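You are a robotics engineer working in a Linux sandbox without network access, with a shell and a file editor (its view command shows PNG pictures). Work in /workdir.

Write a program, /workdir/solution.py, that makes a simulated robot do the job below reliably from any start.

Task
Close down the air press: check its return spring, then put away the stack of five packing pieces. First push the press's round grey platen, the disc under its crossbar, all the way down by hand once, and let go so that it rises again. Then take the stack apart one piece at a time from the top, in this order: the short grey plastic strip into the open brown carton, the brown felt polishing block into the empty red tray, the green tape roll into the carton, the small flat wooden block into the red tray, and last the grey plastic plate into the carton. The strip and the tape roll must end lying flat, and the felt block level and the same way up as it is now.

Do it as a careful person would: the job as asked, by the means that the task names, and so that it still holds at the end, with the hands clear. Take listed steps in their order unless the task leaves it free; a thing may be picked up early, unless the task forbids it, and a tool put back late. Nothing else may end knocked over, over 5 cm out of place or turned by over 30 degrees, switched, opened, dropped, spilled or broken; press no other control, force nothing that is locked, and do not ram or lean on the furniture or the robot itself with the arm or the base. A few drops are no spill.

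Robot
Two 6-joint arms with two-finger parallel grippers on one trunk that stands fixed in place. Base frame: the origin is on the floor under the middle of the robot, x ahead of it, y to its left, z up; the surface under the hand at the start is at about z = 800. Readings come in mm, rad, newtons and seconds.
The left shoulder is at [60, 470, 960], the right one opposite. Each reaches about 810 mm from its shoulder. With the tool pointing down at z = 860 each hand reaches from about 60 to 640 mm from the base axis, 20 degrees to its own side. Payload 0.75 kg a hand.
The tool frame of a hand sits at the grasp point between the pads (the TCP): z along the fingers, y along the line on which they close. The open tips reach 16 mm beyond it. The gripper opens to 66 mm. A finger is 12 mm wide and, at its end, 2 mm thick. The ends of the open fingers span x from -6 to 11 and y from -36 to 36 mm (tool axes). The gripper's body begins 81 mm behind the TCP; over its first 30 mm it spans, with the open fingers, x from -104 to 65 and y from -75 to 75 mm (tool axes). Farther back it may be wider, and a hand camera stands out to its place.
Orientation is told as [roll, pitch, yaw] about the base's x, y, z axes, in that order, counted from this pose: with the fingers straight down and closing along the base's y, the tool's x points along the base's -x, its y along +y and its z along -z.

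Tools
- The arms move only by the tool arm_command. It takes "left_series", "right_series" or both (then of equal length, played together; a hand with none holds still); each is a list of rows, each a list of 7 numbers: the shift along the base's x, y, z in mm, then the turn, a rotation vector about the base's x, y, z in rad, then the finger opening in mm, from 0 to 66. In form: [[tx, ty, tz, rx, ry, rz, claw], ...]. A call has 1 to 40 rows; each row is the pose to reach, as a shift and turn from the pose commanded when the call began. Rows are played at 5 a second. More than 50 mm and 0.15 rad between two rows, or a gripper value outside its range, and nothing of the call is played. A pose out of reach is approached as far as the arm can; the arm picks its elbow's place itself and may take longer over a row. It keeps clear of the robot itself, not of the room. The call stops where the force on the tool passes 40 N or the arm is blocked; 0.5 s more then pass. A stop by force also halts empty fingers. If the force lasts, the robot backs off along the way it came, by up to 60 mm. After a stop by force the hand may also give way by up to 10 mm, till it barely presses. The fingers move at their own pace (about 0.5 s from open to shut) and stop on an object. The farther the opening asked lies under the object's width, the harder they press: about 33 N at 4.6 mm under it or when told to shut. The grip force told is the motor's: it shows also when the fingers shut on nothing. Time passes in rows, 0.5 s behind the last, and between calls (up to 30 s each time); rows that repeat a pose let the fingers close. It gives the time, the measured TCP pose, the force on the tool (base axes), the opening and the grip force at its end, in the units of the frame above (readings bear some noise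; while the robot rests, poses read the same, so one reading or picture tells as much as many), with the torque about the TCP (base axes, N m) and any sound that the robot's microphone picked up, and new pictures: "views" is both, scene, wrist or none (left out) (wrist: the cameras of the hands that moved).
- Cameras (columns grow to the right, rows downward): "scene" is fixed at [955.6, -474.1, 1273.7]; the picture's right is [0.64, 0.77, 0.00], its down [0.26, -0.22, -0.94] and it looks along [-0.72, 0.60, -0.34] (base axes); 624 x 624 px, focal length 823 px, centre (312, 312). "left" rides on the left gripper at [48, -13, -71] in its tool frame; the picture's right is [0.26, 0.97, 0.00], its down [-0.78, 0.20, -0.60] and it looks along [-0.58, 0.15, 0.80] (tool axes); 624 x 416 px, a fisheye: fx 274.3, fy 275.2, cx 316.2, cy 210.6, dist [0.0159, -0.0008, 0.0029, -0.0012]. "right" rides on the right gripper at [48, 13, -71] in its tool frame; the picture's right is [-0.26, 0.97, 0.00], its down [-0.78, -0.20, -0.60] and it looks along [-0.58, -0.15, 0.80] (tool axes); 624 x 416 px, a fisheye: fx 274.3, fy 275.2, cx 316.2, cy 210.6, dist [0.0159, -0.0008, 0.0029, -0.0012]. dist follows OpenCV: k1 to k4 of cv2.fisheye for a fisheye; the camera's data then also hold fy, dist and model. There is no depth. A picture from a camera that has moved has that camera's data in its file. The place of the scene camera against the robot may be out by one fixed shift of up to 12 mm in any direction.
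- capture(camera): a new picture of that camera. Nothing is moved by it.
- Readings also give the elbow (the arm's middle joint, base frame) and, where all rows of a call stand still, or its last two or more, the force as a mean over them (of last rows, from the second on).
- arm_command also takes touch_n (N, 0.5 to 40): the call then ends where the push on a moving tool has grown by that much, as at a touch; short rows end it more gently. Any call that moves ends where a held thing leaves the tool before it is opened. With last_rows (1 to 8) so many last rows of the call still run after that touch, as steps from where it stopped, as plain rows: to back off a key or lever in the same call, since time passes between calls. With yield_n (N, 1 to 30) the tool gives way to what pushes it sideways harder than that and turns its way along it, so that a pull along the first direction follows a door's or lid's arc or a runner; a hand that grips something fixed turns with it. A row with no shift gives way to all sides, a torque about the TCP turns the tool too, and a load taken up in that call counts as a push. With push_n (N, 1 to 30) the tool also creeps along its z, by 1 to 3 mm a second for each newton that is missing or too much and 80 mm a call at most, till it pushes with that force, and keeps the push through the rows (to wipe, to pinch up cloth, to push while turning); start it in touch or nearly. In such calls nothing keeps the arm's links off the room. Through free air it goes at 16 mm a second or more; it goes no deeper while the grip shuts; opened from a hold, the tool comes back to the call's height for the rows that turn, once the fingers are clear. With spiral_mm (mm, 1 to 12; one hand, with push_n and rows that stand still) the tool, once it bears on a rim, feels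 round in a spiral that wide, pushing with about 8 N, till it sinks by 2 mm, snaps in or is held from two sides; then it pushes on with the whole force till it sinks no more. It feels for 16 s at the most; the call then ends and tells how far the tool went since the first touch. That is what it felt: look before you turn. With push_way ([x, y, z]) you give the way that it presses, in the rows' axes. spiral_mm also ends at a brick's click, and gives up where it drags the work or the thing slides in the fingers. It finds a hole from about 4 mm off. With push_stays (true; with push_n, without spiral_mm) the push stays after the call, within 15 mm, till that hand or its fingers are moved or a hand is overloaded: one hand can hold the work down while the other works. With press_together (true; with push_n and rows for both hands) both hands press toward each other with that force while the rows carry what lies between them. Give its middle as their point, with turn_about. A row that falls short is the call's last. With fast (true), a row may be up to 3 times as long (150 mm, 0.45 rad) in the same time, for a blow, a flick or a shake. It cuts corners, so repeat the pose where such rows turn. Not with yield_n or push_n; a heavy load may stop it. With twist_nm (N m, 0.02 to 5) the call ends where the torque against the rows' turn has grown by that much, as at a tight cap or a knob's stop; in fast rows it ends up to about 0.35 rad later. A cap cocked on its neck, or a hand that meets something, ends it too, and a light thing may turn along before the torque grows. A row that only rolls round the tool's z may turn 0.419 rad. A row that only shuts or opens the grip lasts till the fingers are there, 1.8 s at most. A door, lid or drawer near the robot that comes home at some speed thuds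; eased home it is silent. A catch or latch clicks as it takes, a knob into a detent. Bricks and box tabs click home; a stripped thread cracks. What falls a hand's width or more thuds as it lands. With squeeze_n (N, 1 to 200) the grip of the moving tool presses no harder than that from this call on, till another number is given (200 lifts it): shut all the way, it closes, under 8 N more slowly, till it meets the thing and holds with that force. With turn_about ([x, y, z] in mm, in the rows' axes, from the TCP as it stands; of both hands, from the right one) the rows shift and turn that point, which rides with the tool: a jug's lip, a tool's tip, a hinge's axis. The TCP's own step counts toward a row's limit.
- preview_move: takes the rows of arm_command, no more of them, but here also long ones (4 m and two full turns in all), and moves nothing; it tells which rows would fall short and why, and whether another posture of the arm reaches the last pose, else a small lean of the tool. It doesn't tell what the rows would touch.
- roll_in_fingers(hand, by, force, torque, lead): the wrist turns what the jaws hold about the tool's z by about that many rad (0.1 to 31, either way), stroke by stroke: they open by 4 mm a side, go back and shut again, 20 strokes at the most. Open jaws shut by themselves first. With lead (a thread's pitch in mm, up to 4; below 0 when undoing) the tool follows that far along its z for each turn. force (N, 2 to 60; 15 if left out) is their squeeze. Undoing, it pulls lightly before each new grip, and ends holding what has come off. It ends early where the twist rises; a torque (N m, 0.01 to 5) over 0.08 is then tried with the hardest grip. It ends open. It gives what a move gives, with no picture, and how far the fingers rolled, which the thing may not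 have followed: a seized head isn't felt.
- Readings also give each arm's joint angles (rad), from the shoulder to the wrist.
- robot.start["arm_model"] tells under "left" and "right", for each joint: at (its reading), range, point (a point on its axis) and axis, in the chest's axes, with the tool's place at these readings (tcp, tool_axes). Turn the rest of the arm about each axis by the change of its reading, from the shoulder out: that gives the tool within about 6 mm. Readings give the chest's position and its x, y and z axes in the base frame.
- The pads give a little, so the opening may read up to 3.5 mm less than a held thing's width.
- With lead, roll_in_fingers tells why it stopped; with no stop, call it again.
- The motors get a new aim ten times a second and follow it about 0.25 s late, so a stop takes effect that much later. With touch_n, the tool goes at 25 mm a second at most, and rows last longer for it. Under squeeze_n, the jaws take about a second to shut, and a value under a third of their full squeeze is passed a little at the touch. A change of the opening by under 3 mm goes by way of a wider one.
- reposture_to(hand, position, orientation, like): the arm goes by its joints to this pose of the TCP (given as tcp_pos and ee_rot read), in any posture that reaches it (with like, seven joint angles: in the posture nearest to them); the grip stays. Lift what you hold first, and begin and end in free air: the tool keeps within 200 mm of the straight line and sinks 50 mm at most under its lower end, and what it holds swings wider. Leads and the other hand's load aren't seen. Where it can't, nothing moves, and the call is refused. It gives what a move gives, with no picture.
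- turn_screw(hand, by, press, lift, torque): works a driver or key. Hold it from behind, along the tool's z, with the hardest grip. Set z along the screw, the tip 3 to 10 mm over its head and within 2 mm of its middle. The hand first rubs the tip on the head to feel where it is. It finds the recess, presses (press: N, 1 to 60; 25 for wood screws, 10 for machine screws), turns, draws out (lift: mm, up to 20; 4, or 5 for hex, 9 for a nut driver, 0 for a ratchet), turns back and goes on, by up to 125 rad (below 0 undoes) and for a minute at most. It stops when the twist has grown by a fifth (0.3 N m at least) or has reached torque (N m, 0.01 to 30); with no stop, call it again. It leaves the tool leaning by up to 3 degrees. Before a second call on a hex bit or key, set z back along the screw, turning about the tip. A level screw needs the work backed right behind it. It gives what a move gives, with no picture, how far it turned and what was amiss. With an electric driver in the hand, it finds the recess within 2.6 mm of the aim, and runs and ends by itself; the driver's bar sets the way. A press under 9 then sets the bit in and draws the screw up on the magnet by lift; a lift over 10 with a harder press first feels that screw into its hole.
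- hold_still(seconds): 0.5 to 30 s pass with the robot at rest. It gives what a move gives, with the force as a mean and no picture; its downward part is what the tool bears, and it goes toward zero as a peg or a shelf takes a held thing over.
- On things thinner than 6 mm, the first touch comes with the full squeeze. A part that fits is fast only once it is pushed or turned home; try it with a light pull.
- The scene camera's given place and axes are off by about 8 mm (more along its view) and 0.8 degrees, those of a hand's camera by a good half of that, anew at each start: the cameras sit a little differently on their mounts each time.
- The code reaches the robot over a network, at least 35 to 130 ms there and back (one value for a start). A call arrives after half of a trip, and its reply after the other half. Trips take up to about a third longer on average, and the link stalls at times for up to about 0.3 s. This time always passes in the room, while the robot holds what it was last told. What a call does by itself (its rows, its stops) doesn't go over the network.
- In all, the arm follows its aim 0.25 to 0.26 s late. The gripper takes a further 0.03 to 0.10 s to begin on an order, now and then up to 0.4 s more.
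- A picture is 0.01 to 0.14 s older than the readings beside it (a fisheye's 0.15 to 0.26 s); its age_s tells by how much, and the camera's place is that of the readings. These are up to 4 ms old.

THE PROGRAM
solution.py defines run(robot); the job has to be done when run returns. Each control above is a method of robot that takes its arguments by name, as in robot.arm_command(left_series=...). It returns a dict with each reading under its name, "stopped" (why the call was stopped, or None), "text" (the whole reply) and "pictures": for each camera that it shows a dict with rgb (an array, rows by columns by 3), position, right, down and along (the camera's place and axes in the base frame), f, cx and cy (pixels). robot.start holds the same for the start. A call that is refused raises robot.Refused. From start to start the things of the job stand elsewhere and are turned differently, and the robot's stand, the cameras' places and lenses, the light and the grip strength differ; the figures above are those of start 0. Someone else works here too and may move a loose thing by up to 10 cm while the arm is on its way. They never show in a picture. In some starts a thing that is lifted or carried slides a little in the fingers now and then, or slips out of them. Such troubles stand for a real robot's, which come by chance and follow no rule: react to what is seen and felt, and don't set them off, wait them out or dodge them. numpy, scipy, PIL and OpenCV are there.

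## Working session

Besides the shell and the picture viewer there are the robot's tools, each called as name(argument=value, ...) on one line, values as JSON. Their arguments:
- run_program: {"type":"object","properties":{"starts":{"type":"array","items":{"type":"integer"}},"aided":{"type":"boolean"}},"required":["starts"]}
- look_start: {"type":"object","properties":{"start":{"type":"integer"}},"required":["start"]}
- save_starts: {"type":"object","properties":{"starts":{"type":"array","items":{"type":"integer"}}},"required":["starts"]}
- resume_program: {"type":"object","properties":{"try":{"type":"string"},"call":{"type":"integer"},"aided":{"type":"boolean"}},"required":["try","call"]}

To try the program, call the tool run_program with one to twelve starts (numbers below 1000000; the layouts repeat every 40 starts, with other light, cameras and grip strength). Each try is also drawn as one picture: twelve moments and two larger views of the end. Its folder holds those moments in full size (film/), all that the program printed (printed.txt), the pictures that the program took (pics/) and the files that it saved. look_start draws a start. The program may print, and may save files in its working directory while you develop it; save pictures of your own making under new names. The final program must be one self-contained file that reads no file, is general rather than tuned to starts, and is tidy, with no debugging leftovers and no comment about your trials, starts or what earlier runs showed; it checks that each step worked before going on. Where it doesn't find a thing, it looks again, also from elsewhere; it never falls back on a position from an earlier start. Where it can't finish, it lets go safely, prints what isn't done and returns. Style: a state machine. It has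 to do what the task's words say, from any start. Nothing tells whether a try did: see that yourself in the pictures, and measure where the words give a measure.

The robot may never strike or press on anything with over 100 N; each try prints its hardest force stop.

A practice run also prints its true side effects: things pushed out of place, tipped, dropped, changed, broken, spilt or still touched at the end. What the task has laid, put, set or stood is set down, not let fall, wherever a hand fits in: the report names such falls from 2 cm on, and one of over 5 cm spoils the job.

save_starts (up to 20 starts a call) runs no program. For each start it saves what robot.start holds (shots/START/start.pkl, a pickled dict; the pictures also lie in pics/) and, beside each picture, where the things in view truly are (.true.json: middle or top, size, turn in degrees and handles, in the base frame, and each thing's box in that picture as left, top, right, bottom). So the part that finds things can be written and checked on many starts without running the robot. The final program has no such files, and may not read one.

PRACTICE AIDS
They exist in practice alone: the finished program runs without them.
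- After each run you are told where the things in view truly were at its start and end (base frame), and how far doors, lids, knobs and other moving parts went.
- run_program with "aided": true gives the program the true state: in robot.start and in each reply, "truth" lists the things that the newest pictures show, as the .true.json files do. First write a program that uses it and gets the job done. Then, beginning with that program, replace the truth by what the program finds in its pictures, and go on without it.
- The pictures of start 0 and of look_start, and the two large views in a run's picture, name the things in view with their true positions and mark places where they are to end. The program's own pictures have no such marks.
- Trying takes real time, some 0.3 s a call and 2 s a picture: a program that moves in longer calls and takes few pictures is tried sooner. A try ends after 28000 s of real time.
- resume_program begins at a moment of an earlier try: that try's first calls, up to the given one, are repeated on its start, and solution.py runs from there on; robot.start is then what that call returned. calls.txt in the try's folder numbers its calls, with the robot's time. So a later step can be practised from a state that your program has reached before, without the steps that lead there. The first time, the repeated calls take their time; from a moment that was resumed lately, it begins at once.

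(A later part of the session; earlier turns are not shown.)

```bash
cd /workdir && cat src/d_plan.py
```

```text
# ------------------------------------------------------------------ planning

DOWN = np.diag([-1.0, 1.0, -1.0])   # the tool pointing down, its camera looking ahead
ROOMY = 30.0                        # gaps wider than this are all alike
SAFE = 14.0                         # the gap to keep on the way
CEILING = BENCH + 330               # what hangs over the bench isn't known, so no way leads higher


def pointing(yaw, tilt, bearing):
    """Tool rotation: turned by yaw about the vertical, then its tips swung out toward a bearing."""
    return about(Z, bearing) @ about(Y, -tilt) @ about(Z, yaw - bearing) @ DOWN


def least(*values):
    """A smooth minimum, so that the second worst of several margins counts as well."""
    return -1.5 * np.logaddexp.reduce(-np.array(np.broadcast_arrays(*values)) / 1.5)


def clearance(solids, poses, obstacles, level=BENCH):
    """For each pose of the moving solids: the least gap to all that stands higher than a level."""
    shape, poses = poses.shape[:-2], poses.reshape(-1, 4, 4)
    corners = place(poses, np.vstack([solid.corners for solid in solids]))
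    low, high = corners.min((0, 1)) - ROOMY, corners.max((0, 1)) + ROOMY
    height = corners[..., 2].min(1) - level
    gap, edges = np.where(height < -1, height, ROOMY), [np.zeros((1, 3))]
    for thing in obstacles:
        for solid in thing.body:
            extent = place(thing.pose, solid.corners)
            if (extent.max(0) > low).all() and (extent.min(0) < high).all() and extent[:, 2].max() > level + 2:
                gap = np.minimum(gap, solid.distance(place(inv(thing.pose), corners)).min(1))
                points = place(thing.pose, solid.points)
                edges.append(points[((points > low) & (points < high)).all(1)])
    for part in np.array_split(np.arange(len(poses)), len(poses) // 100 + 1):
        points = place(inv(poses[part]), np.vstack(edges))
        gap[part] = np.min([gap[part]] + [solid.distance(points).min(1) for solid in solids], axis=0)
    return gap.reshape(shape)


def plan_route(arm, goal, solids, obstacles):
    """Joint path to a pose: up, across and down, as low and as straight as clears the obstacles."""
    ends = np.array([arm.tool(), goal])
    at_ends = np.minimum(SAFE, clearance(solids, ends, obstacles) - 1)
    lowest, routes = ends[:, 2, 3].max(), []
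    heights = np.arange(lowest, max(lowest, CEILING) + 1, 15)
    for detour, height in itertools.product((0, 1), heights):
        raised = arm.tool(arm.solve(shifted(ends, np.outer(height - ends[:, 2, 3], Z)), Arm.AT_EASE)[0])
        rises, sinks = norm((raised - ends)[:, :3, 3], axis=1) > 3
        drawn_in = frame((250, 170 * arm.side, max(height, BENCH + 230)), DOWN)
        legs = [(raised[0], at_ends[0])] * int(rises) + [(drawn_in, SAFE)] * detour
        legs += [(raised[1], SAFE), (goal, at_ends[1])] if sinks else [(goal, SAFE)]
        path, shortfall = arm.joints[None], 0
        for pose, wanted in legs:
            leg = arm.path_to(pose, 22, path[-1])
            path = np.vstack([path, leg])
            shortfall += max(wanted - clearance(solids, arm.tool(leg), obstacles).min(), 0)
        routes.append((shortfall + 0.02 * height + 2 * detour, path[1:]))
        if not shortfall:
            break
    return min(routes, key=lambda route: route[0])[1]


class Push:
    """A way to push the platen with one finger of the open hand, clear of the rest of the press.

    This near to full reach, the friction of a sinking arm reads as a force that, on top of the
    spring's, trips the force stop. So the push is made in strokes of the waist and the wrist, and
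    the arm sinks between them, while the finger merely holds the platen. The numbers of a push are
    the finger's side and its spot on the platen (along and across the crossbar); at a stroke's end,
    the hand's swing about the line from the shoulder and its roll; how much more it is rolled at a
    stroke's start; and the elbow's bend at the end.
    """

    SPREAD = np.array([0, 3, 2, 0.15, 0.2, 0.2, 0.08])
    LEAST_BEND, LEAST_SWING, LEAST_RIM = 0.28, 0.4, 4.5
    TOUCH = PLATEN_TOP + 3.5    # height of the fingertip's middle when it meets the platen
    STROKE, ROWS = 28.0, 5      # the length of a stroke
    POLE_GAP = 46.0     # the arm's plane has to pass the pole's middle at this distance
    LEAD = 0.12     # under the load, the shoulder's aim is so far ahead of it
    GIVE = 7.0      # by about so much the arm gives way under the spring in the last stroke
    FLEX = 0.16     # by so much the arm stretches per mm of a stroke, so that the elbow's friction helps
    CREEP = 2.5     # by so much the finger creeps back toward the shoulder in a stroke
    PULL = 0.06     # slant of the load per mm by which the finger has strayed
    LIFT = 0.05     # and by so much the shoulder lifts the wrist, so that its friction helps too
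    CHECKS = np.array([[-35, -15, 0, 28, 26, 52, 56, 61, 66, PLATEN_STROKE],    # depths on the way down,
                       [1, 1, 1, 0, 1, 1, 0.75, 0.5, 0.25, 0]])         # and the share of a stroke to go

    def __init__(self, arm, press, side, flank):
        self.arm, self.press, self.kind = arm, press, (arm, side, flank)
        self.slipped = False    # whether the finger has come off the platen's edge
        self.goal = PLATEN_STROKE + self.GIVE   # the depth that the last stroke aims at
        self.end = 0.0      # and that the present one aims at
        self.boost = 0.0    # force that the spring has been found to need beyond the usual
        guesses = grid([side], [0], [23 * flank], np.arange(-1.6, 1.6, 0.15), circle(24) - np.pi, [0], [0.45, 0.7])
        self.refine(np.stack(guesses, 1), np.geomspace(1, 0.12, 18))

    def refine(self, guesses, scales):
        def mutate(numbers, scale):
            return numbers + scale * self.SPREAD * RANDOM.normal(size=numbers.shape)

        self.numbers = evolve(guesses, lambda numbers, _: self.rate(numbers), mutate, scales, 12, 12)
        self.merit = self.rate(self.numbers[None])[0]

    def update(self):
        """Adapt the push to what has been seen."""
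        self.refine(self.numbers[None], np.geomspace(0.4, 0.1, 12))

    def stand_off(self, distance):
        """A pose on the way in: along the fingers or, on the flank of the pole, from above."""
        pose = self.poses([-35], self.STROKE)[0]
        way = -pose[:3, 2] if self.numbers[2] > 0 else self.press.pose[:3, :3] @ (-0.6, 0.1, 1)
        return shifted(pose, distance * way)

    def poses(self, depths, to_go=0, numbers=None):
        """Tool poses at these depths (below 0: over the platen) with so much of a stroke to go."""
        numbers = self.numbers if numbers is None else numbers
        side, along, across, swing, roll, more_roll, bend = numbers.T[..., None]
        arm, (depths, to_go) = self.arm, np.broadcast_arrays(depths, to_go)
        lever = place(nudged(frame(), arm.errors[Arm.HAND]), self.fingertip(side)) + arm.hand * Z
        lever = lever @ turn(arm.errors[Arm.HAND][3:])

        def triangle(depth, stretch):
            """Shoulder, wrist and fingertip; the wrist's height is middle + radius * cos(swing)."""
            spot = np.broadcast_arrays(along, across * (1 - (depth + 12).clip(max=0) / 60), self.TOUCH - depth)
            spot = place(self.press.pose, np.stack(spot, -1) @ about(Z, BAR_ANGLE).T)
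            x, y, z = np.moveaxis(spot - place(arm.base(arm.errors), arm.shoulder), -1, 0)
            span, length = np.sqrt(x * x + y * y + z * z), norm(lever, axis=-1)
            slope = np.arccos(z / span)
            kink = np.arccos(np.clip((span ** 2 + length ** 2 - stretch ** 2) / (2 * span * length), -1, 0.999))
            return (frame(spot, about(Z, np.arctan2(y, x)) @ about(Y, slope)), kink,
                    z - length * np.cos(slope) * np.cos(kink), length * np.sin(slope) * np.sin(kink))

        stretch = (arm.upper + arm.fore) * np.cos(bend / 2)
        *_, middle, radius = triangle(depths + to_go, stretch)
        stretch = stretch - self.FLEX * to_go
        more_bend = 2 * np.arccos(stretch / (arm.upper + arm.fore)) - bend
        wrist = middle + radius * np.cos(swing) - arm.fore * more_bend - self.LIFT * to_go
        tip, kink, middle, radius = triangle(depths, stretch)
        swing = np.sign(swing) * np.arccos(np.clip((wrist - middle) / radius, -1, 1))
        rotation = about(Z, swing) @ about(Y, kink) @ about(Z, roll + more_roll * to_go / self.STROKE)
        return tip @ frame(0 * Z, rotation @ turn(np.cross(unit(lever), Z))) @ frame(-self.fingertip(side))

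    @staticmethod
    def fingertip(side, opening=WIDE_OPEN):
        return TIP + np.multiply.outer(side, Y * opening / 2)

    def rate(self, numbers):
        poses = self.poses(self.CHECKS[0], self.CHECKS[1] * self.STROKE, numbers)
        hand = self.arm.solids(WIDE_OPEN)
        fingers, body = (clearance(part, poses, [self.press], BENCH + 62).min(1) for part in (hand[:2], hand[2:]))
        shoulder = place(self.arm.base(self.arm.errors), self.arm.shoulder)
        beside = unit(np.cross(place(poses, -self.arm.hand * Z) - shoulder, Z))
        body = np.minimum(body, abs(beside @ (place(self.press.pose, POLE) - shoulder)).min(1) - self.POLE_GAP)
        creep = self.CREEP * unit((shoulder - self.press.pose[:3, 3]) @ about(Z, BAR_ANGLE))[:2]
        rim = PLATEN_RADIUS - norm(numbers[:, 1:3] + creep, axis=1)
        (joints, spare), slack = self.arm.solve(poses), numbers[:, 6] - self.LEAST_BEND
        musts = [spare.min(1), 300 * (self.arm.limits[1, 1] - self.LEAD - joints[:, -1, 1]), body + 1,
                 rim - self.LEAST_RIM, 100 * slack, 30 * (abs(numbers[:, 3]) - self.LEAST_SWING)]
        shortfall = np.minimum(musts, 0).sum(0)
        sweep = norm(twist_between(poses[:, 2], poses[:, -1])[:, 3:], axis=1)
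        return least(1.6 * fingers, body, 1.2 * rim, 2 + 20 * slack) + 2 * shortfall - 3 * sweep

    def appeal(self):
        """A straighter arm trips the force stop more often, and the pole's flank is harder to get to."""
        return self.merit + 15 * min(self.numbers[6], 0.5) - 2 * (self.numbers[2] < 0)

    def spot(self):
        """Where the finger is, in the press's frame."""
        return place(inv(self.press.pose) @ self.arm.tool(), self.fingertip(self.numbers[0], self.arm.opening))

    def depth(self):
        """How far the fingertip has gone since it met the platen."""
        return self.TOUCH - self.spot()[2]

    def travel_left(self):
        """How far the platen can be over its stop, given the finger's lowest point on it."""
        edges = Solid(finger(self.numbers[0], WIDE_OPEN, -56), step=1).points
        x, y, z = place(inv(self.press.pose) @ self.arm.tool(), edges).T
        return (z + 2 * (np.hypot(x, y) - PLATEN_RADIUS).clip(0)).min() - PLATEN_TOP + PLATEN_STROKE

    def is_on_platen(self):
        self.slipped |= norm(self.spot()[:2]) > PLATEN_RADIUS + 3 or self.depth() > PLATEN_STROKE + 7
        return not self.slipped

    def withdraw(self):
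        """Let the platen up gently and lift the finger off it. One that has slipped goes up beside it."""
        for attempt in range(4):
            self.slipped |= attempt > 1
            with suppress(Blocked):
                if self.depth() > 10:
                    self.glide(-5, self.STROKE)
                if self.depth() < 10:
                    return self.glide(-35, self.STROKE)
        raise Blocked("the finger does not come off the platen")

    def glide(self, depth, to_go):
        """Move to a pose of the push without pushing on; a platen that is in follows the finger."""
        now, options = self.depth(), np.arange(self.STROKE + 1)
        wound = options[np.argmin(norm(self.arm.solve(self.poses(now, options))[0] - self.arm.joints, axis=1))]
        rows = int(max(abs(depth - now), abs(to_go - wound)) / 7) + 1
        depths, to_go = np.linspace((now, wound), (depth, to_go), rows + 1)[1:].T
        forces = (depths > -0.1) * (9 + 0.13 * depths) * self.is_on_platen()
        self.bear(depths, to_go, forces, sinks=depth + to_go[-1] > now + wound - 10)

    def stroke(self):
        """Wind the arm up with the finger on the platen, then push on as far as one stroke goes."""
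        start = np.clip(self.depth() + 2, 0, self.goal - self.STROKE)
        self.end = start + self.STROKE
        self.glide(start, self.STROKE)
        self.press_to(np.linspace(start, self.end, self.ROWS + 1)[1:])
        self.boost = np.clip(self.boost + 0.3 * (min(self.end - 2, PLATEN_STROKE + 2) - self.depth()), -1, 4)

    def press_home(self):
        """Carry the last stroke on a little."""
        self.press_to(self.end + np.array([2, 4.5]))

    def press_to(self, depths):
        self.bear(depths, self.end - depths, 24 + self.boost + 0.09 * depths)

    def bear(self, depths, to_go, forces, sinks=False):
        """Move while pressing on the platen, at a slant that works a strayed finger back to its spot."""
        spot, planned = np.array([self.spot(), about(Z, BAR_ANGLE) @ self.numbers[1:4]]) * (1, 1, 0)
        loads = np.outer(forces, Z + (self.PULL * (spot - planned)).clip(-0.25, 0.25))
        beside = (PLATEN_RADIUS + 10) * unit(spot) - planned
        poses = shifted(self.poses(depths, to_go), 0 if self.is_on_platen() else beside)
        path = self.arm.solve(poses, reserve=2)[0]
        self.arm.lean(path, self.fingertip(self.numbers[0]), loads, sinks)


def grasps(piece, width):
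    """Tool poses, in the piece's frame, that take it from above where it has this width."""
    poses = [np.zeros((0, 4, 4))]
    pitch = np.linspace(-0.9, 0.9, 19)
    down = min((side * axis for axis in (X, Y, Z) for side in (-1, 1)), key=piece.pose[2, :3].dot)
    half, slant = np.ptp(piece.corners @ down) / 2, abs(np.sin(pitch))
    for axis, middle, span in piece.grips:
        if span == width and abs(axis @ down) < 0.1:
            depth = np.minimum(half - min(0.4 * half, 4) - 5 * slant, 8)
            if abs(middle @ axis) > 1:      # a finger in the roll's hole has to clear its upper edge
                middle, depth = middle - half * down, depth + half - 5 * slant
            poses.append(frame(middle, np.c_[np.cross(axis, down), axis, down] @ about(Y, pitch))
                         @ frame(np.outer(depth / np.cos(pitch), Z) - TIP))
    return np.concatenate(poses)


class Transfer:
    """A way for one arm to take a piece and to lay it in a container, right way up.

    Its numbers are the index of the grasp, and the piece's x, y and yaw in the container. If a
    follower is given, a corner of the container is left free for that piece.
    """

    SPREAD = np.array([0.7, 8, 8, 0.3])
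    APPROACH_GAP, RELEASE_GAP = 16.0, 9.0     # by so much the fingers are wider than the piece

    def __init__(self, world, arm, width, piece, container, follower=None, corner=None):
        self.world, self.arm, self.width = world, arm, width
        self.piece, self.container, self.follower, self.corner = piece, container, follower, corner
        self.opening = min(width + self.APPROACH_GAP, WIDE_OPEN)
        self.merit, self.origin = -np.inf, piece.pose
        options = grasps(piece, width)
        options = options[self.strain(piece.pose @ options) < 10] if len(options) else []
        if len(options):
            self.weigh(options)
            self.choose_spot()

    def weigh(self, options):
        """Cost the grasps. Of those that the piece's symmetry makes alike, keep the cheapest."""
        poses = self.piece.pose @ options
        around = [thing for thing in self.obstacles() if thing.bottom() < self.piece.pose[2, 3]]
        gaps = clearance(self.arm.solids(self.opening), poses, around, self.piece.bottom())
        costs = self.strain(poses) + np.maximum(5 - gaps, 0) + 2 * np.arccos(-poses[:, 2, 2].clip(-1, 1))
        order = np.argsort(costs)
        kept = order[np.unique(inv(options[order])[:, [1, 0, 2], 2:].round(3), axis=0, return_index=True)[1]]
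        self.grasps, self.costs = options[kept], costs[kept]

    def obstacles(self):
        return [thing for thing in self.world.standing() if thing is not self.piece]

    def contents(self):
        return [thing for thing in self.world.contents(self.container) if thing is not self.piece]

    def strain(self, poses):
        """What it costs to work at, and over, poses that are near the limits of the arm."""
        spare = np.minimum(*self.arm.solve(np.array([poses, shifted(poses, 55 * Z)]))[1])
        return 0.1 * np.maximum(40 - spare, 0) + np.maximum(12 - spare, 0)

    def choose_spot(self):
        """Search the whole container: its floor or, failing that, the top of what it holds."""
        for self.on_top in (False, True):
            limits = np.r_[len(self.grasps) / 2, self.container.size[:2] / 2 - 30, np.pi]
            guesses = RANDOM.uniform(-limits, limits, (1500, 4)) + (limits[0] - 0.5, 0, 0, 0)
            self.refine(guesses, np.geomspace(1, 0.1, 9), 30)
            if self.gaps(self.numbers[None])[0].min() > 1 or not (self.contents() and self.piece.may_lean):
                break

    def update(self):
        """Adapt the spot to how the piece really sits in the hand, and to what has been seen."""
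        self.grasps, self.costs = inv(self.piece.pose)[None], np.zeros(1)
        merit = self.merit
        self.refine(self.numbers[None], np.geomspace(0.4, 0.05, 6), 8)
        if self.merit < min(merit - 1, 1):
            self.choose_spot()

    def refine(self, guesses, scales, keep):
        def mutate(numbers, scale):
            return numbers + scale * self.SPREAD * RANDOM.normal(size=numbers.shape)

        self.numbers = evolve(guesses, lambda numbers, _: self.rate(numbers), mutate, scales, keep, 7)
        self.merit = self.rate(self.numbers[None])[0]

    def level(self):
        """The height at which the piece comes to rest."""
        return max([self.container.bottom() + 3] + [thing.top() for thing in self.contents() if self.on_top])

    def chosen(self, numbers):
        return np.rint(numbers[..., 0]).astype(int).clip(0, len(self.grasps) - 1)

    def spots(self, numbers):
        middles = place(self.container.pose, numbers[..., 1:] * (1, 1, 0))
        middles[..., 2] = self.level() + self.piece.size[2] / 2
        return frame(middles, about(Z, numbers[..., 3] + heading(self.container.pose)))

    def wall_gap(self, spots):
        corners = place(inv(self.container.pose) @ spots, self.piece.corners)
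        return (self.container.size / 2 - WALL - abs(corners))[..., :2].min((1, 2))

    def gaps(self, numbers):
        """The gaps around the piece and around the hand that lets go of it."""
        spots = self.spots(numbers)
        hand = self.arm.solids(min(self.width + self.RELEASE_GAP, WIDE_OPEN))
        return (np.minimum(self.wall_gap(spots), clearance(self.piece.body, spots, self.contents(), self.level())),
                clearance(hand, spots @ self.grasps[self.chosen(numbers)], self.obstacles(), self.level()))

    def rate(self, numbers):
        spots, chosen, contents = self.spots(numbers), self.chosen(numbers), self.contents()
        margin = ROOMY
        if self.on_top and contents:    # near the middle of what is to carry it
            middle = np.average([thing.pose[:2, 3] for thing in contents], 0, [thing.size.prod() for thing in contents])
            margin = 12 - 0.5 * norm(spots[:, :2, 3] - middle, axis=1)
        elif self.follower:
            radius = np.arange(25, 50, 1.5)
            centres = self.corner * (self.container.size / 2 - WALL - radius[:, None])
            centres = place(inv(spots) @ self.container.pose, centres) * (1, 1, 0)
            margin = np.minimum(self.piece.body[0].distance(centres), radius).max(1)
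            margin -= norm(self.follower.corners[:, :2], axis=1).max()
        return least(*self.gaps(numbers), margin, 10) - self.costs[chosen] - self.strain(spots @ self.grasps[chosen])

    def grasp_pose(self):
        return self.piece.pose @ self.grasps[self.chosen(self.numbers)]

    def release_pose(self):
        return self.spots(self.numbers) @ self.grasps[self.chosen(self.numbers)]

    def low_pose(self):
        """Over the spot and below the container's rim, but if possible still above what it holds."""
        top = max([self.level()] + [thing.top() for thing in self.contents()])
        return shifted(self.release_pose(), max(min(top + 9, self.container.top() - 6) - self.level(), 7) * Z)

    def entry_pose(self):
        """As far beside the low pose as gives the most room for passing the rim."""
        shifts = np.stack(grid(*[np.linspace(-10, 10, 9)] * 2, [0]), 1)
        poses = shifted(self.low_pose(), shifts)
        spots = poses @ self.piece.pose
        gaps = least(clearance(self.arm.solids(self.width), poses, self.obstacles()), self.wall_gap(spots),
                     clearance(self.piece.body, spots, self.contents()), SAFE)
        return poses[np.argmax(gaps - 0.2 * norm(shifts, axis=1))]

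    def hover_pose(self):
        entry = self.entry_pose()
        underside = place(entry @ self.piece.pose, self.piece.corners)[:, 2].min()
        return shifted(entry, (self.container.top() + SAFE + 3 - underside) * Z)

    def is_gripped(self):
        return -5 < self.arm.opening - self.width < 7


def plan_transfer(world, piece, container, follower):
    """The best transfer of a piece, with an eye on the one that is to follow it into the container."""
    def best(thing, *reserve):
        return max((Transfer(world, arm, width, thing, container, *reserve)
                    for arm in world.arms for width in {grip[2] for grip in thing.grips}),
                   key=lambda transfer: transfer.merit - 0.4 * transfer.width)

    if not follower or set(world.contents(container)) - {piece}:
        return best(piece)
    outlooks = {}
    for corner in cuboid((-1, 1), (-1, 1), [0]):
        transfer = best(piece, follower, corner)
        if transfer.merit == -np.inf:
            return transfer
        piece.pose = transfer.spots(transfer.numbers)
        outlooks[transfer] = least(transfer.merit, max(best(follower).merit, -20))
        piece.pose = transfer.origin
        if outlooks[transfer] > 5:
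            break
    return max(outlooks, key=outlooks.get)
```

```bash
cd /workdir && cat src/e_job.py src/z_debug.py; cat tools/s.sh; cat tools/ed.py
```

```text
# ------------------------------------------------------------------ the job

class Job:
    """The state machine. Each state is a method that checks its own work and gives the next one."""

    SURVEY = [(290, 100, 1050, 0.0, 0.0), (270, 250, 1020, 0.7, 0.1), (330, 150, 1000, 1.5, 0.0),
              (280, -30, 1020, -0.8, 0.1), (340, 60, 1010, -0.2, 0.45)]     # x, y outward, z, yaw, tilt
    HOVER = 45.0        # height over a grasp from which it is checked
    PATIENCE = 6        # setbacks allowed in one step

    def __init__(self, robot):
        self.robot = robot
        self.arms = [Arm(robot, "right"), Arm(robot, "left")]
        self.press = make_press()
        tray = make_container("red tray", 150, 130, 32, "red")
        carton = make_container("carton", 118, 118, 45, "brown")
        self.steps = [(make_block("strip", 86, 18, 16, "grey"), carton), (make_felt_block(), tray),
                      (make_tape_roll(), carton), (make_block("wooden block", 43, 50, 8, "brown"), tray),
                      (make_block("plate", 87, 51, 15, "grey", may_lean=True), carton)]
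        self.containers, self.homes = [tray, carton], dict(self.steps)
        self.pieces = list(self.homes)
        self.world = World(self.arms, self.containers + self.pieces + [self.press])
        self.arm = self.push = self.transfer = None
        self.pushed, self.setbacks, self.complaints = False, 0, []
        self.tried = []     # the kinds of push that have been tried

    def run(self):
        state = self.survey
        while state:
            try:
                state = state()
            except (Setback, self.robot.Refused) as trouble:
                print(f"Setback in '{state.__name__}': {trouble}")
                self.setbacks += 1
                state = self.recover if self.setbacks < self.PATIENCE + 3 else None
        undone = ["the platen is not pushed all the way down"] * (not self.pushed) + self.complaints
        undone += [f"the {piece.name} is not laid in the {container.name}" for piece, container in self.steps]
        print("Not done: " + "; ".join(undone) + "." if undone else "The job is done.")

    # ---- moves and looks that the states share

    def held(self):
        return next((thing for thing in self.world.known() if thing.holder), None)

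    def travel(self, pose, claw=None, arm=None):
        arm, held = arm or self.arm, self.held()
        solids = arm.solids(max(arm.opening, claw or 0))
        if held and held.holder is arm:
            solids = solids + [Solid(place(held.pose, held.body[0].corners), step=100)]
        arm.follow(plan_route(arm, pose, solids, self.world.standing()), claw)

    def is_near(self, pose):
        return norm(twist_between(self.arm.tool(), pose) / FREE) < 12

    def park(self, arm):
        pose = frame((250, 450 * arm.side, 1100), DOWN)
        if norm((arm.tool() - pose)[:3, 3]) > 40:
            self.travel(pose, arm=arm)

    def use(self, arm):
        self.arm = arm
        for other in self.arms:
            if other is not arm:
                self.park(other)

    def look(self, *wanted):
        """Take in a picture, which must show the wanted things. Tells whether one has moved."""
        view, held = self.arm.photograph(), self.held()
        if held:
            if not self.transfer.is_gripped():
                raise Setback(f"the {held.name} is not in the hand")
            self.world.doubt(held, SLIP)
        moved = [self.world.has_moved(view, thing) for thing in wanted if thing is not self.press]
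        verdicts = self.world.observe(view)
        for thing in wanted:
            if thing is not held and not verdicts.get(thing):
                self.world.forget(thing, *self.world.contents(thing))
                raise Setback(f"the {thing.name} is not seen where it should be")
        return any(moved)

    # ---- finding things

    def survey(self):
        """Look over the bench with each hand in turn, till all is found and both are calibrated."""
        world, views = self.world, []
        for arm in self.arms:
            if views and arm.calibrated and world.known() == world.things:
                break
            self.use(arm)
            own, elsewhere = [], min(self.setbacks, 1) * RANDOM.uniform(-1, 1, 3) * (40, 60, 0)
            for x, y, z, yaw, tilt in self.SURVEY:
                rotation = pointing(-arm.side * yaw, tilt, -0.3 * arm.side)
                self.travel(frame(elsewhere + (x, arm.side * y, z), rotation), WIDE_OPEN)
                own.append(arm.photograph())
            if not arm.calibrated:
                world.align_camera(own)
                if not world.known():
                    world.find_container(own, self.containers[self.setbacks % 2])
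            arm.calibrated |= world.calibrate(own, self.containers)
            if arm.calibrated:
                views += own
                self.find_missing(views)
        missing = {self.press}.union(*self.steps) - set(world.known())
        if missing or not all(arm.calibrated for arm in self.arms):
            raise Setback("not found: " + ", ".join(thing.name for thing in missing or self.containers))
        return self.next_step

    def find_missing(self, views):
        world, stacked = self.world, [piece for piece, _ in self.steps]
        world.forget(*[thing for thing in world.known() if self.setbacks and world.belies(views, thing)])
        for container in self.containers:
            if container.pose is None:
                world.find_container(views, container)
        if self.press.pose is None:
            world.find_press(views, self.press)
        if not all(arm.calibrated for arm in self.arms):
            return
        if any(piece.pose is None for piece in stacked[1:]):
            world.forget(*stacked)
            any(world.find_stack(views, stacked[top:]) for top in range(len(stacked) - 1))
        for piece in self.pieces[::-1]:
            if piece.pose is None:
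                tops = [other.top() for other in self.pieces if other.pose is not None]
                near = None if piece in stacked else self.homes[piece].pose
                world.find_piece(views, piece, [BENCH, BENCH + 3] * 2 + tops, near)

    def next_step(self):
        if not self.pushed:
            return self.approach_platen
        if self.steps and self.is_laid(*self.steps[0]):
            self.steps.pop(0)
            self.setbacks = 0
        return self.choose_grasp if self.steps else self.finish

    @staticmethod
    def is_laid(piece, container):
        """Whether a piece lies well in a container. If it really leans, its middle is raised too."""
        raised = piece.pose[2, 3] - piece.size[2] / 2 - container.bottom() - WALL
        level = piece.pose[2, 2] > np.cos(0.4 if raised < 4 or piece.may_lean else 0.13)
        return level and container.holds(piece) and piece.top() < container.top() + 9

    # ---- the press

    def approach_platen(self):
        pushes = [Push(arm, self.press, side, flank) for arm in self.arms for side in (-1, 1) for flank in {1, arm.side}]
        push = max(pushes, key=lambda push: push.appeal() - 4 * self.tried.count(push.kind))
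        self.tried.append(push.kind)
        self.use(push.arm)
        self.travel(push.stand_off(90), WIDE_OPEN)
        self.look(self.press)
        push.update()
        self.arm.move(push.stand_off(8), 10)
        self.look(self.press)
        push.update()
        self.push = push
        self.arm.move(push.poses([-9], push.STROKE)[0], 8, within=2.5)
        return self.push_platen

    def push_platen(self):
        """Stroke on till the finger has held the platen down on its stop."""
        push, arm, leeway = self.push, self.arm, 1.5
        for _ in range(24):
            try:
                for action in (push.stroke, push.press_home):
                    action()
                    left = push.travel_left()
                    leeway += 2.5 * ("thud" in arm.heard)
                    self.pushed |= left < leeway and push.is_on_platen() and arm.is_bearing()
                    leeway += 0.5 * (left < 5)      # if push after push ends here, this is the stop
                    if not 2 < left < 9:
                        break
                push.goal = min(push.goal + 1, PLATEN_STROKE + push.GIVE)
            except Blocked as stop:     # at the end of a stroke, this means that it pressed too hard
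                push.goal -= 1.5 * ("thud" in arm.heard or stop.row() > push.ROWS + 1)
                leeway += "thud" in arm.heard
            if self.pushed:
                self.setbacks = 0
                return self.release_platen
            if not push.is_on_platen():
                raise Setback("the finger is not on the platen")
        raise Setback("the platen does not go all the way down")

    def release_platen(self):
        self.push.withdraw()
        if self.world.platen_is_down(self.arm.photograph(), self.press):
            self.complaints.append("the platen has not risen again")
        self.arm.move(self.push.stand_off(90), 12)
        self.push = None
        return self.next_step

    # ---- the stack

    def choose_grasp(self):
        (piece, container), *later = self.steps
        follower = next((other for other, target in later if target is container), None)
        self.transfer = plan_transfer(self.world, piece, container, follower)
        if self.transfer.merit < -15:
            raise Setback(f"no way is found to bring the {piece.name} into the {container.name}")
        self.use(self.transfer.arm)
        return self.reach

    def reach(self):
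        transfer, piece = self.transfer, self.transfer.piece
        self.travel(shifted(transfer.grasp_pose(), self.HOVER * Z), transfer.opening)
        self.world.doubt(piece, 3 * FLAT)
        if self.look(piece):
            return self.choose_grasp
        self.arm.move(shifted(transfer.grasp_pose(), (min(piece.size[2], 24) + 6) * Z), 10, within=2.5)
        self.world.doubt(piece, FLAT)
        if self.look(piece):
            return self.choose_grasp
        return self.grasp

    def grasp(self):
        arm, piece = self.arm, self.transfer.piece
        arm.move(self.transfer.grasp_pose(), 6, within=1.5)
        arm.grip(self.transfer.width - 8, rows=5)
        if not self.transfer.is_gripped():
            raise Setback(f"the fingers did not close on the {piece.name}")
        self.transfer.origin = piece.pose
        self.world.put(piece, inv(arm.tool()) @ piece.pose, FREE, holder=arm)
        return self.lift

    def lift(self):
        self.arm.move(shifted(self.arm.tool(), 22 * Z), 6, within=6)
        self.look(self.transfer.piece)
        self.transfer.update()
        return self.carry

    def carry(self):
        transfer = self.transfer
        for _ in range(5):
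            if transfer.merit < -12:
                break
            self.travel(transfer.hover_pose())
            self.look(transfer.piece, transfer.container)
            transfer.update()
            if self.is_near(transfer.hover_pose()):
                return self.set_down
        raise Setback(f"no room is found in the {transfer.container.name}")

    def set_down(self):
        arm, transfer = self.arm, self.transfer
        arm.move(transfer.hover_pose(), 8, within=2.5)
        arm.move(transfer.entry_pose(), 6)
        arm.move(transfer.low_pose(), 6, within=2.5)
        arm.move(shifted(transfer.release_pose(), 7 * Z), 6)
        self.world.doubt(transfer.container, FLAT)
        self.look(transfer.piece)
        transfer.update()
        if self.is_near(shifted(transfer.release_pose(), 7 * Z)) and not arm.is_bearing():
            arm.move(shifted(transfer.release_pose(), Z), 4)
            if (arm.tool() - transfer.release_pose())[2, 3] < 8:
                self.let_go()
                return self.inspect
        self.setbacks += 1      # something is in the way: try again, and every other time with a new grasp
        arm.move(shifted(arm.tool(), 50 * Z), 8)
        return self.carry if self.setbacks % 2 else self.recover

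    def let_go(self):
        arm, piece = self.arm, self.held()
        self.world.put(piece, arm.tool() @ piece.pose, 2 * FREE)
        arm.grip(self.transfer.width + Transfer.RELEASE_GAP, rows=4)
        arm.move(shifted(arm.tool(), 65 * Z), 9)

    def inspect(self):
        piece, container = self.steps[0]
        self.world.doubt(container, 2 * FLAT)
        if self.look(container, piece) or not self.is_laid(piece, container):
            self.world.forget(piece)
            raise Setback(f"the {piece.name} does not seem to lie well in the {container.name}")
        return self.next_step

    # ---- setbacks and the end

    def recover(self):
        """Free the hand, laying back what it holds, and then look over the bench again."""
        arm, held = self.arm, self.held()
        arm.raise_elbow()
        if self.push:
            self.push.withdraw()
            arm.move(self.push.stand_off(90), 8)
            self.push = None
        elif held and self.transfer.is_gripped():
            back = self.transfer.origin @ inv(held.pose)
            self.travel(shifted(back, 22 * Z))
            arm.move(back, 5, within=2.5)
            self.let_go()
        else:
            if held:
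                self.world.forget(held)
            arm.grip(arm.opening + Transfer.RELEASE_GAP)
            arm.move(shifted(arm.tool(), max(BENCH + 140 - arm.tool()[2, 3], 5) * Z), 10)
        for thing in set(self.world.known()) - {self.press}:
            self.world.doubt(thing, 2 * FLAT)
        return self.survey if self.setbacks < self.PATIENCE else self.finish

    def finish(self):
        for arm in sorted(self.arms, key=lambda arm: arm is not self.arm):
            self.park(arm)


def run(robot):
    Job(robot).run()


# ---- development only
import pickle, time, traceback, builtins
np.set_printoptions(precision=1, suppress=True, linewidth=200)
CLOCK = [0, time.time()]; LOG = []; JOB = []; SNAP = {}
class Spy:
    def __init__(s, robot):
        s.r = robot; s.start = robot.start; s.Refused = robot.Refused; LOG.append(dict(robot.start, call='start'))
    def __getattr__(s, name):
        def f(**k):
            t0 = time.time(); r = getattr(s.r, name)(**k); CLOCK[0] += time.time() - t0; LOG.append(dict(r, call=name, args=k))
            if r['stopped'] or 'reach' in r['text']: say('STOP', (r['stopped'] or 'reach')[:130].replace('the force on the tool passed its limit','F').split('(the read')[0], len(k.get('left_series', k.get('right_series', ()))))
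            for l in r['text'].split('\n'):
                if 'sound' in l or 'heard' in l: say('SOUND', l[:100])
            if r.get('pictures') and JOB: snap('pre')
            return r
        return f
NOTES = open('notes.txt', 'w')
def say(*a): builtins.print(len(LOG) - 1, *a, file=NOTES, flush=True)
def print(*a): say('PRINT', *a); builtins.print(len(LOG) - 1, str(*a)[:110])
def snap(key):
    w = JOB[0].world
    SNAP[len(LOG) - 1, key] = dict(cov=w.cov.copy(), errors=[a.errors.copy() for a in w.arms], cast=[a.lens.cast for a in w.arms], last=[a.last_look for a in w.arms], poses=[t.pose for t in w.things], holders=[t.holder and t.holder.name for t in w.things], steps=len(JOB[0].steps))
def wrap(cls, name, after):
    f = getattr(cls, name)
    @__import__("functools").wraps(f)
    def g(s, *a, **k):
        r = f(s, *a, **k); after(s, r, *a); return r
    setattr(cls, name, g)
def brief(P): return 'None' if P is None else '%s y%.0f t%.0f' % (P[:3, 3], np.degrees(np.arctan2(P[1, 0], P[0, 0])), np.degrees(np.arccos(min(P[2, 2], 1))))
DEG = np.array([1, 1, 1, 57.3, 57.3, 57.3])
wrap(Job, '__init__', lambda s, r, *a: JOB.append(s))
wrap(Job, 'survey', lambda s, r: say('survey', '; '.join(t.name[:5] + brief(t.pose) for t in s.world.things[:3] + s.world.things[-1:]), 't%.0f' % LOG[-1]['time']))
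wrap(World, 'shows', lambda s, r, v, t, p: say('locate', t.name, len(v), r, brief(p), s.tally(v, t, p[None])[:, 0].round()))
wrap(World, 'platen_is_down', lambda s, r, v, p: say('PLATEN down', r))
wrap(World, 'has_moved', lambda s, r, v, t: r and say('MOVED', t.name, brief(t.pose)))
def _obs(s, r, v, things=None):
    snap('post')
    if things is None: say(' look', ' '.join('%s%s%.0f/%.0f' % ((t.name[:2], ':' if r[t] else '!') + tuple(np.ravel(v.evidence(t, (s.to_camera(v, t.holder) @ t.pose)[None])))) for t in r), *[twist_between(GRIP[0], t.pose) * DEG for t in s.things if t.holder])
wrap(World, 'observe', _obs)
wrap(Job, 'approach_platen', lambda s, r: say('push', s.arm.name, '%.1f' % s.push.merit, s.push.numbers * [1, 1, 1, 57, 57, 57, 100]))
def _bear(p, r, *x):
    a = p.arm; u = unit(a.reach(a.joints)); o = place(inv(p.press.pose) @ a.tool(), p.fingertip(p.numbers[0])) @ about(Z, BAR_ANGLE)
    say(' d%.1f at %.0f,%.0f F%.0f,%.0f' % (p.depth(), *o[:2], u @ a.force, unit(Z - u[2] * u) @ a.force))
wrap(Push, 'bear', _bear)
wrap(Job, 'choose_grasp', lambda s, r: say('PLAN', s.transfer.piece.name, s.arm.name, 'w%d m%.1f' % (s.transfer.width, s.transfer.merit), brief(s.transfer.grasp_pose() @ frame(rotation=DOWN))))
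GRIP = [None]
def _grasp(s, r):
    t = s.transfer; GRIP[0] = t.piece.pose; say(' grasp w%.1f' % s.arm.opening, 'miss', place(s.arm.tool(), TIP) - place(t.origin @ t.grasps[t.chosen(t.numbers)], TIP))
wrap(Job, 'grasp', _grasp)
wrap(Job, 'inspect', lambda s, r: say(' laid', brief(s.transfer.piece.pose), 'cont', brief(s.transfer.container.pose), 'off', twist_between(s.transfer.spots(s.transfer.numbers), s.transfer.piece.pose) * DEG, 'gaps', np.ravel(s.transfer.gaps(s.transfer.numbers[None])), 't%.0f' % LOG[-1]['time']))
real_run = run
def run(robot):
    try: real_run(Spy(robot))
    except Exception: say(traceback.format_exc()); builtins.print(traceback.format_exc()[-500:])
    finally: say('wall robot %.0f all %.0f cpu %.0f' % (CLOCK[0], time.time() - CLOCK[1], time.process_time())); pickle.dump(LOG, open('log.pkl', 'wb')); pickle.dump(SNAP, open('snap.pkl', 'wb'))
#!/bin/sh
# short digest of runs
for d in /workdir/runs/$1*; do echo "== ${d##*/}"; python - $d <<'P'
import sys,re
o=[]
for l in open(sys.argv[1]+'/notes.txt'):
    n,_,t=l.strip().partition(' ');t=t.strip()
    if re.match(r'd-?\d',t):
        d=float(t.split()[0][1:]);o.append('%.0f'%d if d<60 else t.replace(' at ','@').replace(' ',''))
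    elif t.startswith('STOP'): o.append('X'+n if 'F at' in t else 'STOP%s(%s)'%(n,t[5:50]))
    elif t.startswith('SOUND'): o.append(t.split()[-1]+n)
    elif t.startswith('push'): o.append(' '.join(t.split()[1:3]))
    elif t.startswith('PLATEN'): o.append('DOWN' if 'True' in t else 'UP')
    elif t.startswith('MOVED'): o.append('MOVED%s:%s'%(n,t[6:10]))
    elif t.startswith('PLAN'): o.append('|'+t[5:7]+('L' if ' left ' in t else 'R')+re.search(r' m(-?\d+)',t).group(1))
    elif t.startswith('DROP'): o.append('DROP'+n)
    elif 'Setback' in t: o.append('SETBACK'+n)
    elif t.startswith('wall'): o.append(t)
print(' '.join(o))
P
done
def sub(name,*pairs):
    import glob
    f=glob.glob(f'/workdir/src/{name}_*.py')[0];s=open(f).read()
    for a,b in zip(pairs[::2],pairs[1::2]):
        assert s.count(a)==1,(s.count(a),a);s=s.replace(a,b)
    open(f,'w').write(s)
def cut(name,a,b,new):
    import glob
    f=glob.glob(f'/workdir/src/{name}_*.py')[0];s=open(f).read();assert s.count(a)==1,(s.count(a),a);i=s.index(a);j=s.index(b,i) if b else len(s)
    open(f,'w').write(s[:i]+new+s[j:])
```

```bash
cd /workdir && for s in 320 321; do echo == $s; grep -v " look" runs/070_start$s/notes.txt | awk '/DROP/{f=1} f' | cut -c1-170 | head -60; done; cat tools/rep.py
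```

```text
== 320
36 DROP strip 13 22 [400.5  91.2 907.5] y35 t4
36 PRINT Setback in 'carry': dropped
49 locate red tray 5 True [ 320.8 -173.5  816. ] y-10 t0 [1535. 1541.]
49 locate carton 5 True [423.1 161.2 822.5] y-15 t0 [771. 773.]
49 locate red tray 5 True [ 320.6 -173.5  816. ] y-10 t0 [1535. 1541.]
49 locate carton 5 True [423.1 161.3 822.5] y-15 t0 [771. 773.]
49 locate red tray 5 True [ 320.8 -173.5  816. ] y-10 t0 [1535. 1541.]
49 locate carton 5 True [423.1 161.3 822.5] y-15 t0 [771. 773.]
49 locate strip 5 True [478.9  44.6 807.9] y-117 t1 [365. 418.]
49 survey red t[ 320.7 -173.5  816. ] y-10 t0; carto[423.1 161.4 822.5] y-15 t0; strip[478.9  44.6 807.9] y-117 t1; press[663.6 -45.4 800. ] y-0 t0 t170
50 PLAN strip left w18 m2.2 [477.9  43.1 820.9] y-118 t11
52 PRINT Setback in 'reach': the strip is not seen where it should be
65 locate red tray 5 True [ 320.3 -173.6  816. ] y-11 t0 [1524. 1543.]
65 locate carton 5 True [422.9 160.6 822.5] y-15 t0 [854. 854.]
65 locate red tray 5 True [ 320.2 -173.7  816. ] y-11 t0 [1515. 1536.]
65 locate carton 5 True [422.8 160.6 822.5] y-15 t0 [852. 852.]
65 locate red tray 5 True [ 320.4 -173.6  816. ] y-11 t0 [1524. 1542.]
65 locate carton 5 True [422.8 160.6 822.5] y-15 t0 [853. 854.]
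65 locate strip 5 True [477.7  43.5 810.7] y62 t1 [465. 517.]
65 survey red t[ 320.3 -173.6  816. ] y-11 t0; carto[422.9 160.6 822.5] y-15 t0; strip[477.7  43.5 810.7] y62 t1; press[666.9 -45.3 800. ] y-0 t0 t241
66 PLAN strip left w18 m2.9 [477.3  43.3 824.2] y-118 t17
68 PRINT Setback in 'reach': the strip is not seen where it should be
81 locate red tray 5 True [ 320.3 -173.4  816. ] y-10 t0 [1883. 1896.]
81 locate carton 5 True [422.6 160.8 822.5] y-15 t0 [643. 643.]
81 locate red tray 5 True [ 320.3 -173.5  816. ] y-10 t0 [1883. 1896.]
81 locate carton 5 True [422.7 161.  822.5] y-15 t0 [643. 643.]
81 locate red tray 5 True [ 320.3 -173.6  816. ] y-10 t0 [1883. 1896.]
81 locate carton 5 True [422.8 161.  822.5] y-15 t0 [643. 643.]
81 locate strip 5 True [478.4  44.4 807.9] y-117 t1 [424. 469.]
81 survey red t[ 320.3 -173.6  816. ] y-10 t0; carto[422.8 161.  822.5] y-15 t0; strip[478.4  44.4 807.9] y-117 t1; press[667.8 -45.2 800. ] y-0 t0 t310
82 PLAN strip left w18 m2.2 [477.5  42.8 820.9] y-117 t11
84 PRINT Setback in 'reach': the strip is not seen where it should be
97 locate red tray 5 True [ 320.1 -173.3  816. ] y-10 t0 [1548. 1556.]
97 locate carton 5 True [422.3 161.2 822.5] y-15 t0 [727. 729.]
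97 locate red tray 5 True [ 320.1 -173.3  816. ] y-10 t0 [1549. 1556.]
97 locate carton 5 True [422.4 161.2 822.5] y-15 t0 [727. 729.]
97 locate red tray 5 True [ 320.1 -173.4  816. ] y-10 t0 [1549. 1556.]
97 locate carton 5 True [422.3 161.1 822.5] y-15 t0 [726. 729.]
97 locate strip 5 True [476.1  42.9 810.8] y62 t1 [376. 438.]
97 survey red t[ 320.1 -173.3  816. ] y-10 t0; carto[422.4 161.2 822.5] y-15 t0; strip[476.1  42.9 810.8] y62 t1; press[668.3 -45.1 800. ] y-0 t0 t381
98 PLAN strip left w18 m2.9 [475.8  42.7 824.3] y-118 t17
100 PRINT Setback in 'reach': the strip is not seen where it should be
103 STOP stopped in row 4 (left hand): F at 40 N  28
104 STOP stopped in row 4 (left hand): F at 40 N  28
115 locate red tray 5 True [ 320.2 -173.1  816. ] y-11 t0 [1753. 1755.]
115 locate carton 5 True [422.4 161.2 822.5] y-15 t0 [708. 710.]
115 locate red tray 5 True [ 320.2 -173.1  816. ] y-10 t0 [1751. 1754.]
115 locate carton 5 True [422.4 161.2 822.5] y-15 t0 [709. 710.]
115 locate red tray 5 True [ 320.1 -173.2  816. ] y-10 t0 [1746. 1749.]
115 locate carton 5 True [422.4 161.1 822.5] y-15 t0 [709. 710.]
115 locate strip 5 True [476.9  43.3 810.7] y62 t1 [419. 472.]
115 survey red t[ 320.2 -173.1  816. ] y-10 t0; carto[422.4 161.2 822.5] y-15 t0; strip[476.9  43.3 810.7] y62 t1; press[668.5 -45.1 800. ] y-0 t0 t455
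116 PLAN strip left w18 m3.0 [476.6  43.1 824.3] y-118 t17
118 PRINT Setback in 'reach': the strip is not seen where it should be
121 PRINT Not done: the strip is not laid in the carton; the felt block is not laid in the red tray; the tape roll is not laid in the carton; the wooden block is not laid
121 wall robot 719 all 926 cpu 141
== 321
38 DROP strip 14 19 [339.8  72.  907.3] y-35 t2
38 PRINT Setback in 'carry': dropped
51 locate red tray 5 True [ 289.  -245.4  816. ] y2 t0 [1360. 1406.]
51 locate carton 5 True [340.2 113.5 822.5] y-98 t0 [926. 938.]
51 locate red tray 5 True [ 288.9 -245.3  816. ] y2 t0 [1360. 1406.]
51 locate carton 5 True [340.2 113.6 822.5] y-98 t0 [926. 938.]
51 locate red tray 5 True [ 289.2 -245.3  816. ] y2 t0 [1361. 1405.]
51 locate carton 5 True [340.7 113.6 822.5] y-98 t0 [927. 938.]
51 locate strip 5 True [ 165.9 -185.1  790.1] y98 t25 [230. 276.]
51 survey red t[ 289.3 -245.4  816. ] y2 t0; carto[340.7 113.4 822.5] y-98 t0; strip[ 165.9 -185.1  790.1] y98 t25; press[645.  -86.4 800. ] y0 t0 t176
51 PLAN strip right w18 m4.6 [ 168.4 -182.1  803.8] y92 t13
52 STOP reach 32
52 PRINT Setback in 'reach': the hand falls short of its aim
64 locate red tray 5 True [ 289.3 -245.8  816. ] y2 t0 [ 989. 1057.]
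64 locate carton 5 True [340.8 113.3 822.5] y-98 t0 [975. 998.]
64 locate red tray 5 True [ 289.2 -245.6  816. ] y2 t0 [ 990. 1057.]
64 locate carton 5 True [340.8 113.5 822.5] y-98 t0 [975. 997.]
64 locate red tray 5 True [ 289.4 -245.8  816. ] y2 t0 [ 989. 1057.]
64 locate carton 5 True [340.9 113.4 822.5] y-98 t0 [974. 997.]
64 survey red t[ 289.3 -245.8  816. ] y2 t0; carto[340.8 113.3 822.5] y-98 t0; strip[ 165.7 -185.1  790.2] y98 t25; press[645.  -86.6 800. ] y0 t0 t231
64 PLAN strip right w18 m4.6 [ 168.2 -182.1  803.8] y92 t13
65 STOP reach 32
65 PRINT Setback in 'reach': the hand falls short of its aim
77 locate red tray 5 True [ 289.2 -245.7  816. ] y2 t0 [1584. 1622.]
77 locate carton 5 True [340.8 113.1 822.5] y-98 t0 [685. 691.]
77 locate red tray 5 True [ 289.2 -245.7  816. ] y2 t0 [1584. 1623.]
77 locate carton 5 True [340.9 113.1 822.5] y-98 t0 [685. 691.]
77 locate red tray 5 True [ 289.3 -245.7  816. ] y2 t0 [1584. 1623.]
77 locate carton 5 True [341.2 113.2 822.5] y-98 t0 [685. 691.]
77 survey red t[ 289.3 -245.7  816. ] y2 t0; carto[341.2 113.2 822.5] y-98 t0; strip[ 165.6 -185.2  790.2] y98 t25; press[645.1 -86.5 800. ] y0 t0 t283
77 PLAN strip right w18 m4.6 [ 168.2 -182.2  803.9] y92 t13
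79 PRINT Setback in 'reach': the strip is not seen where it should be
91 locate red tray 5 True [ 289.7 -245.7  816. ] y2 t0 [1341. 1392.]
91 locate carton 5 True [340.6 113.2 822.5] y-98 t0 [891. 907.]
91 locate red tray 5 True [ 289.6 -245.7  816. ] y2 t0 [1342. 1393.]
91 locate carton 5 True [340.6 113.1 822.5] y-98 t0 [892. 907.]
91 locate red tray 5 True [ 289.7 -245.5  816. ] y2 t0 [1342. 1393.]
91 locate carton 5 True [340.7 113.1 822.5] y-98 t0 [892. 907.]
91 locate strip 5 True [573.9 -88.5 873.2] y94 t24 [266. 372.]
91 survey red t[ 289.3 -246.   816. ] y2 t0; carto[341.5 112.5 822.5] y-98 t0; strip[573.9 -88.5 873.2] y94 t24; press[645.2 -87.7 800. ] y0 t0 t338
91 PRINT Setback in 'choose_grasp': no way is found to bring the strip into the carton
103 locate red tray 5 True [ 289.2 -246.   816. ] y2 t0 [1400. 1435.]
103 locate carton 5 True [341.3 112.3 822.5] y-98 t0 [909. 916.]
103 locate red tray 5 True [ 289.2 -246.   816. ] y2 t0 [1396. 1436.]
103 locate carton 5 True [341.3 112.4 822.5] y-98 t0 [909. 916.]
103 locate red tray 5 True [ 289.2 -246.   816. ] y2 t0 [1400. 1435.]
103 locate carton 5 True [341.5 112.4 822.5] y-98 t0 [908. 916.]
103 survey red t[ 289.2 -246.   816. ] y2 t0; carto[341.3 112.4 822.5] y-98 t0; strip[573.9 -88.5 873.2] y94 t24; press[645.2 -87.7 800. ] y0 t0 t372
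103 PRINT Setback in 'choose_grasp': no way is found to bring the strip into the carton
106 PRINT Not done: the strip is not laid in the carton; the felt block is not laid in the red tray; the tape roll is not laid in the carton; the wooden block is not laid
106 wall robot 561 all 700 cpu 101
exec(open('/workdir/tools/dev.py').read())
class Run:
    def __init__(s,run):
        d=glob.glob(f'/workdir/runs/{run}')[0];s.L=pickle.load(open(d+'/log.pkl','rb'));s.S=pickle.load(open(d+'/snap.pkl','rb'))
        s.pics=[i for i,r in enumerate(s.L) if i and r.get('pictures')]
    def fresh(s): return Job(types.SimpleNamespace(start=s.L[0]))
    def view(s,job,i):
        h,=s.L[i]['pictures'];a=next(a for a in job.arms if a.name==h);a.read(s.L[i]);return View(a,s.L[i]['pictures'][h]['rgb'])
    def at(s,i,key='pre'):
        job=s.fresh();w=job.world;n=s.S[i,key];w.cov=n['cov'].copy()
        for a,e,c,l in zip(w.arms,n['errors'],n['cast'],n['last']): a.errors=e.copy();a.lens.cast=c;a.last_look=l;a.read(s.L[i]);a.calibrated=True
        for t,p,h in zip(w.things,n['poses'],n['holders']): t.pose=p;t.holder=next((a for a in w.arms if a.name==h),None)
        job.steps=job.steps[5-n['steps']:];v=s.view(job,i);job.arm=v.arm
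        w.find_cover(v,[t for t in w.known() if t.holder in (None,v.arm)]);return job,w,v
def brief(P): return 'None' if P is None else '%s y%.0f t%.0f' % (P[:3, 3], np.degrees(np.arctan2(P[1, 0], P[0, 0])), np.degrees(np.arccos(min(P[2, 2], 1))))
if __name__=='__main__':
    R=Run(sys.argv[1]);T=[]
    for i in sys.argv[2:]:
        key='pre' if i.endswith('p') else 'post';i=int(i.rstrip('p'))
        job,w,v=R.at(i,key if (i,key) in R.S else 'pre');T.append(overlay(w,v,v.rgb,k=1 if len(sys.argv)>3 else 2))
    sheet(T,min(2,len(T)))
```

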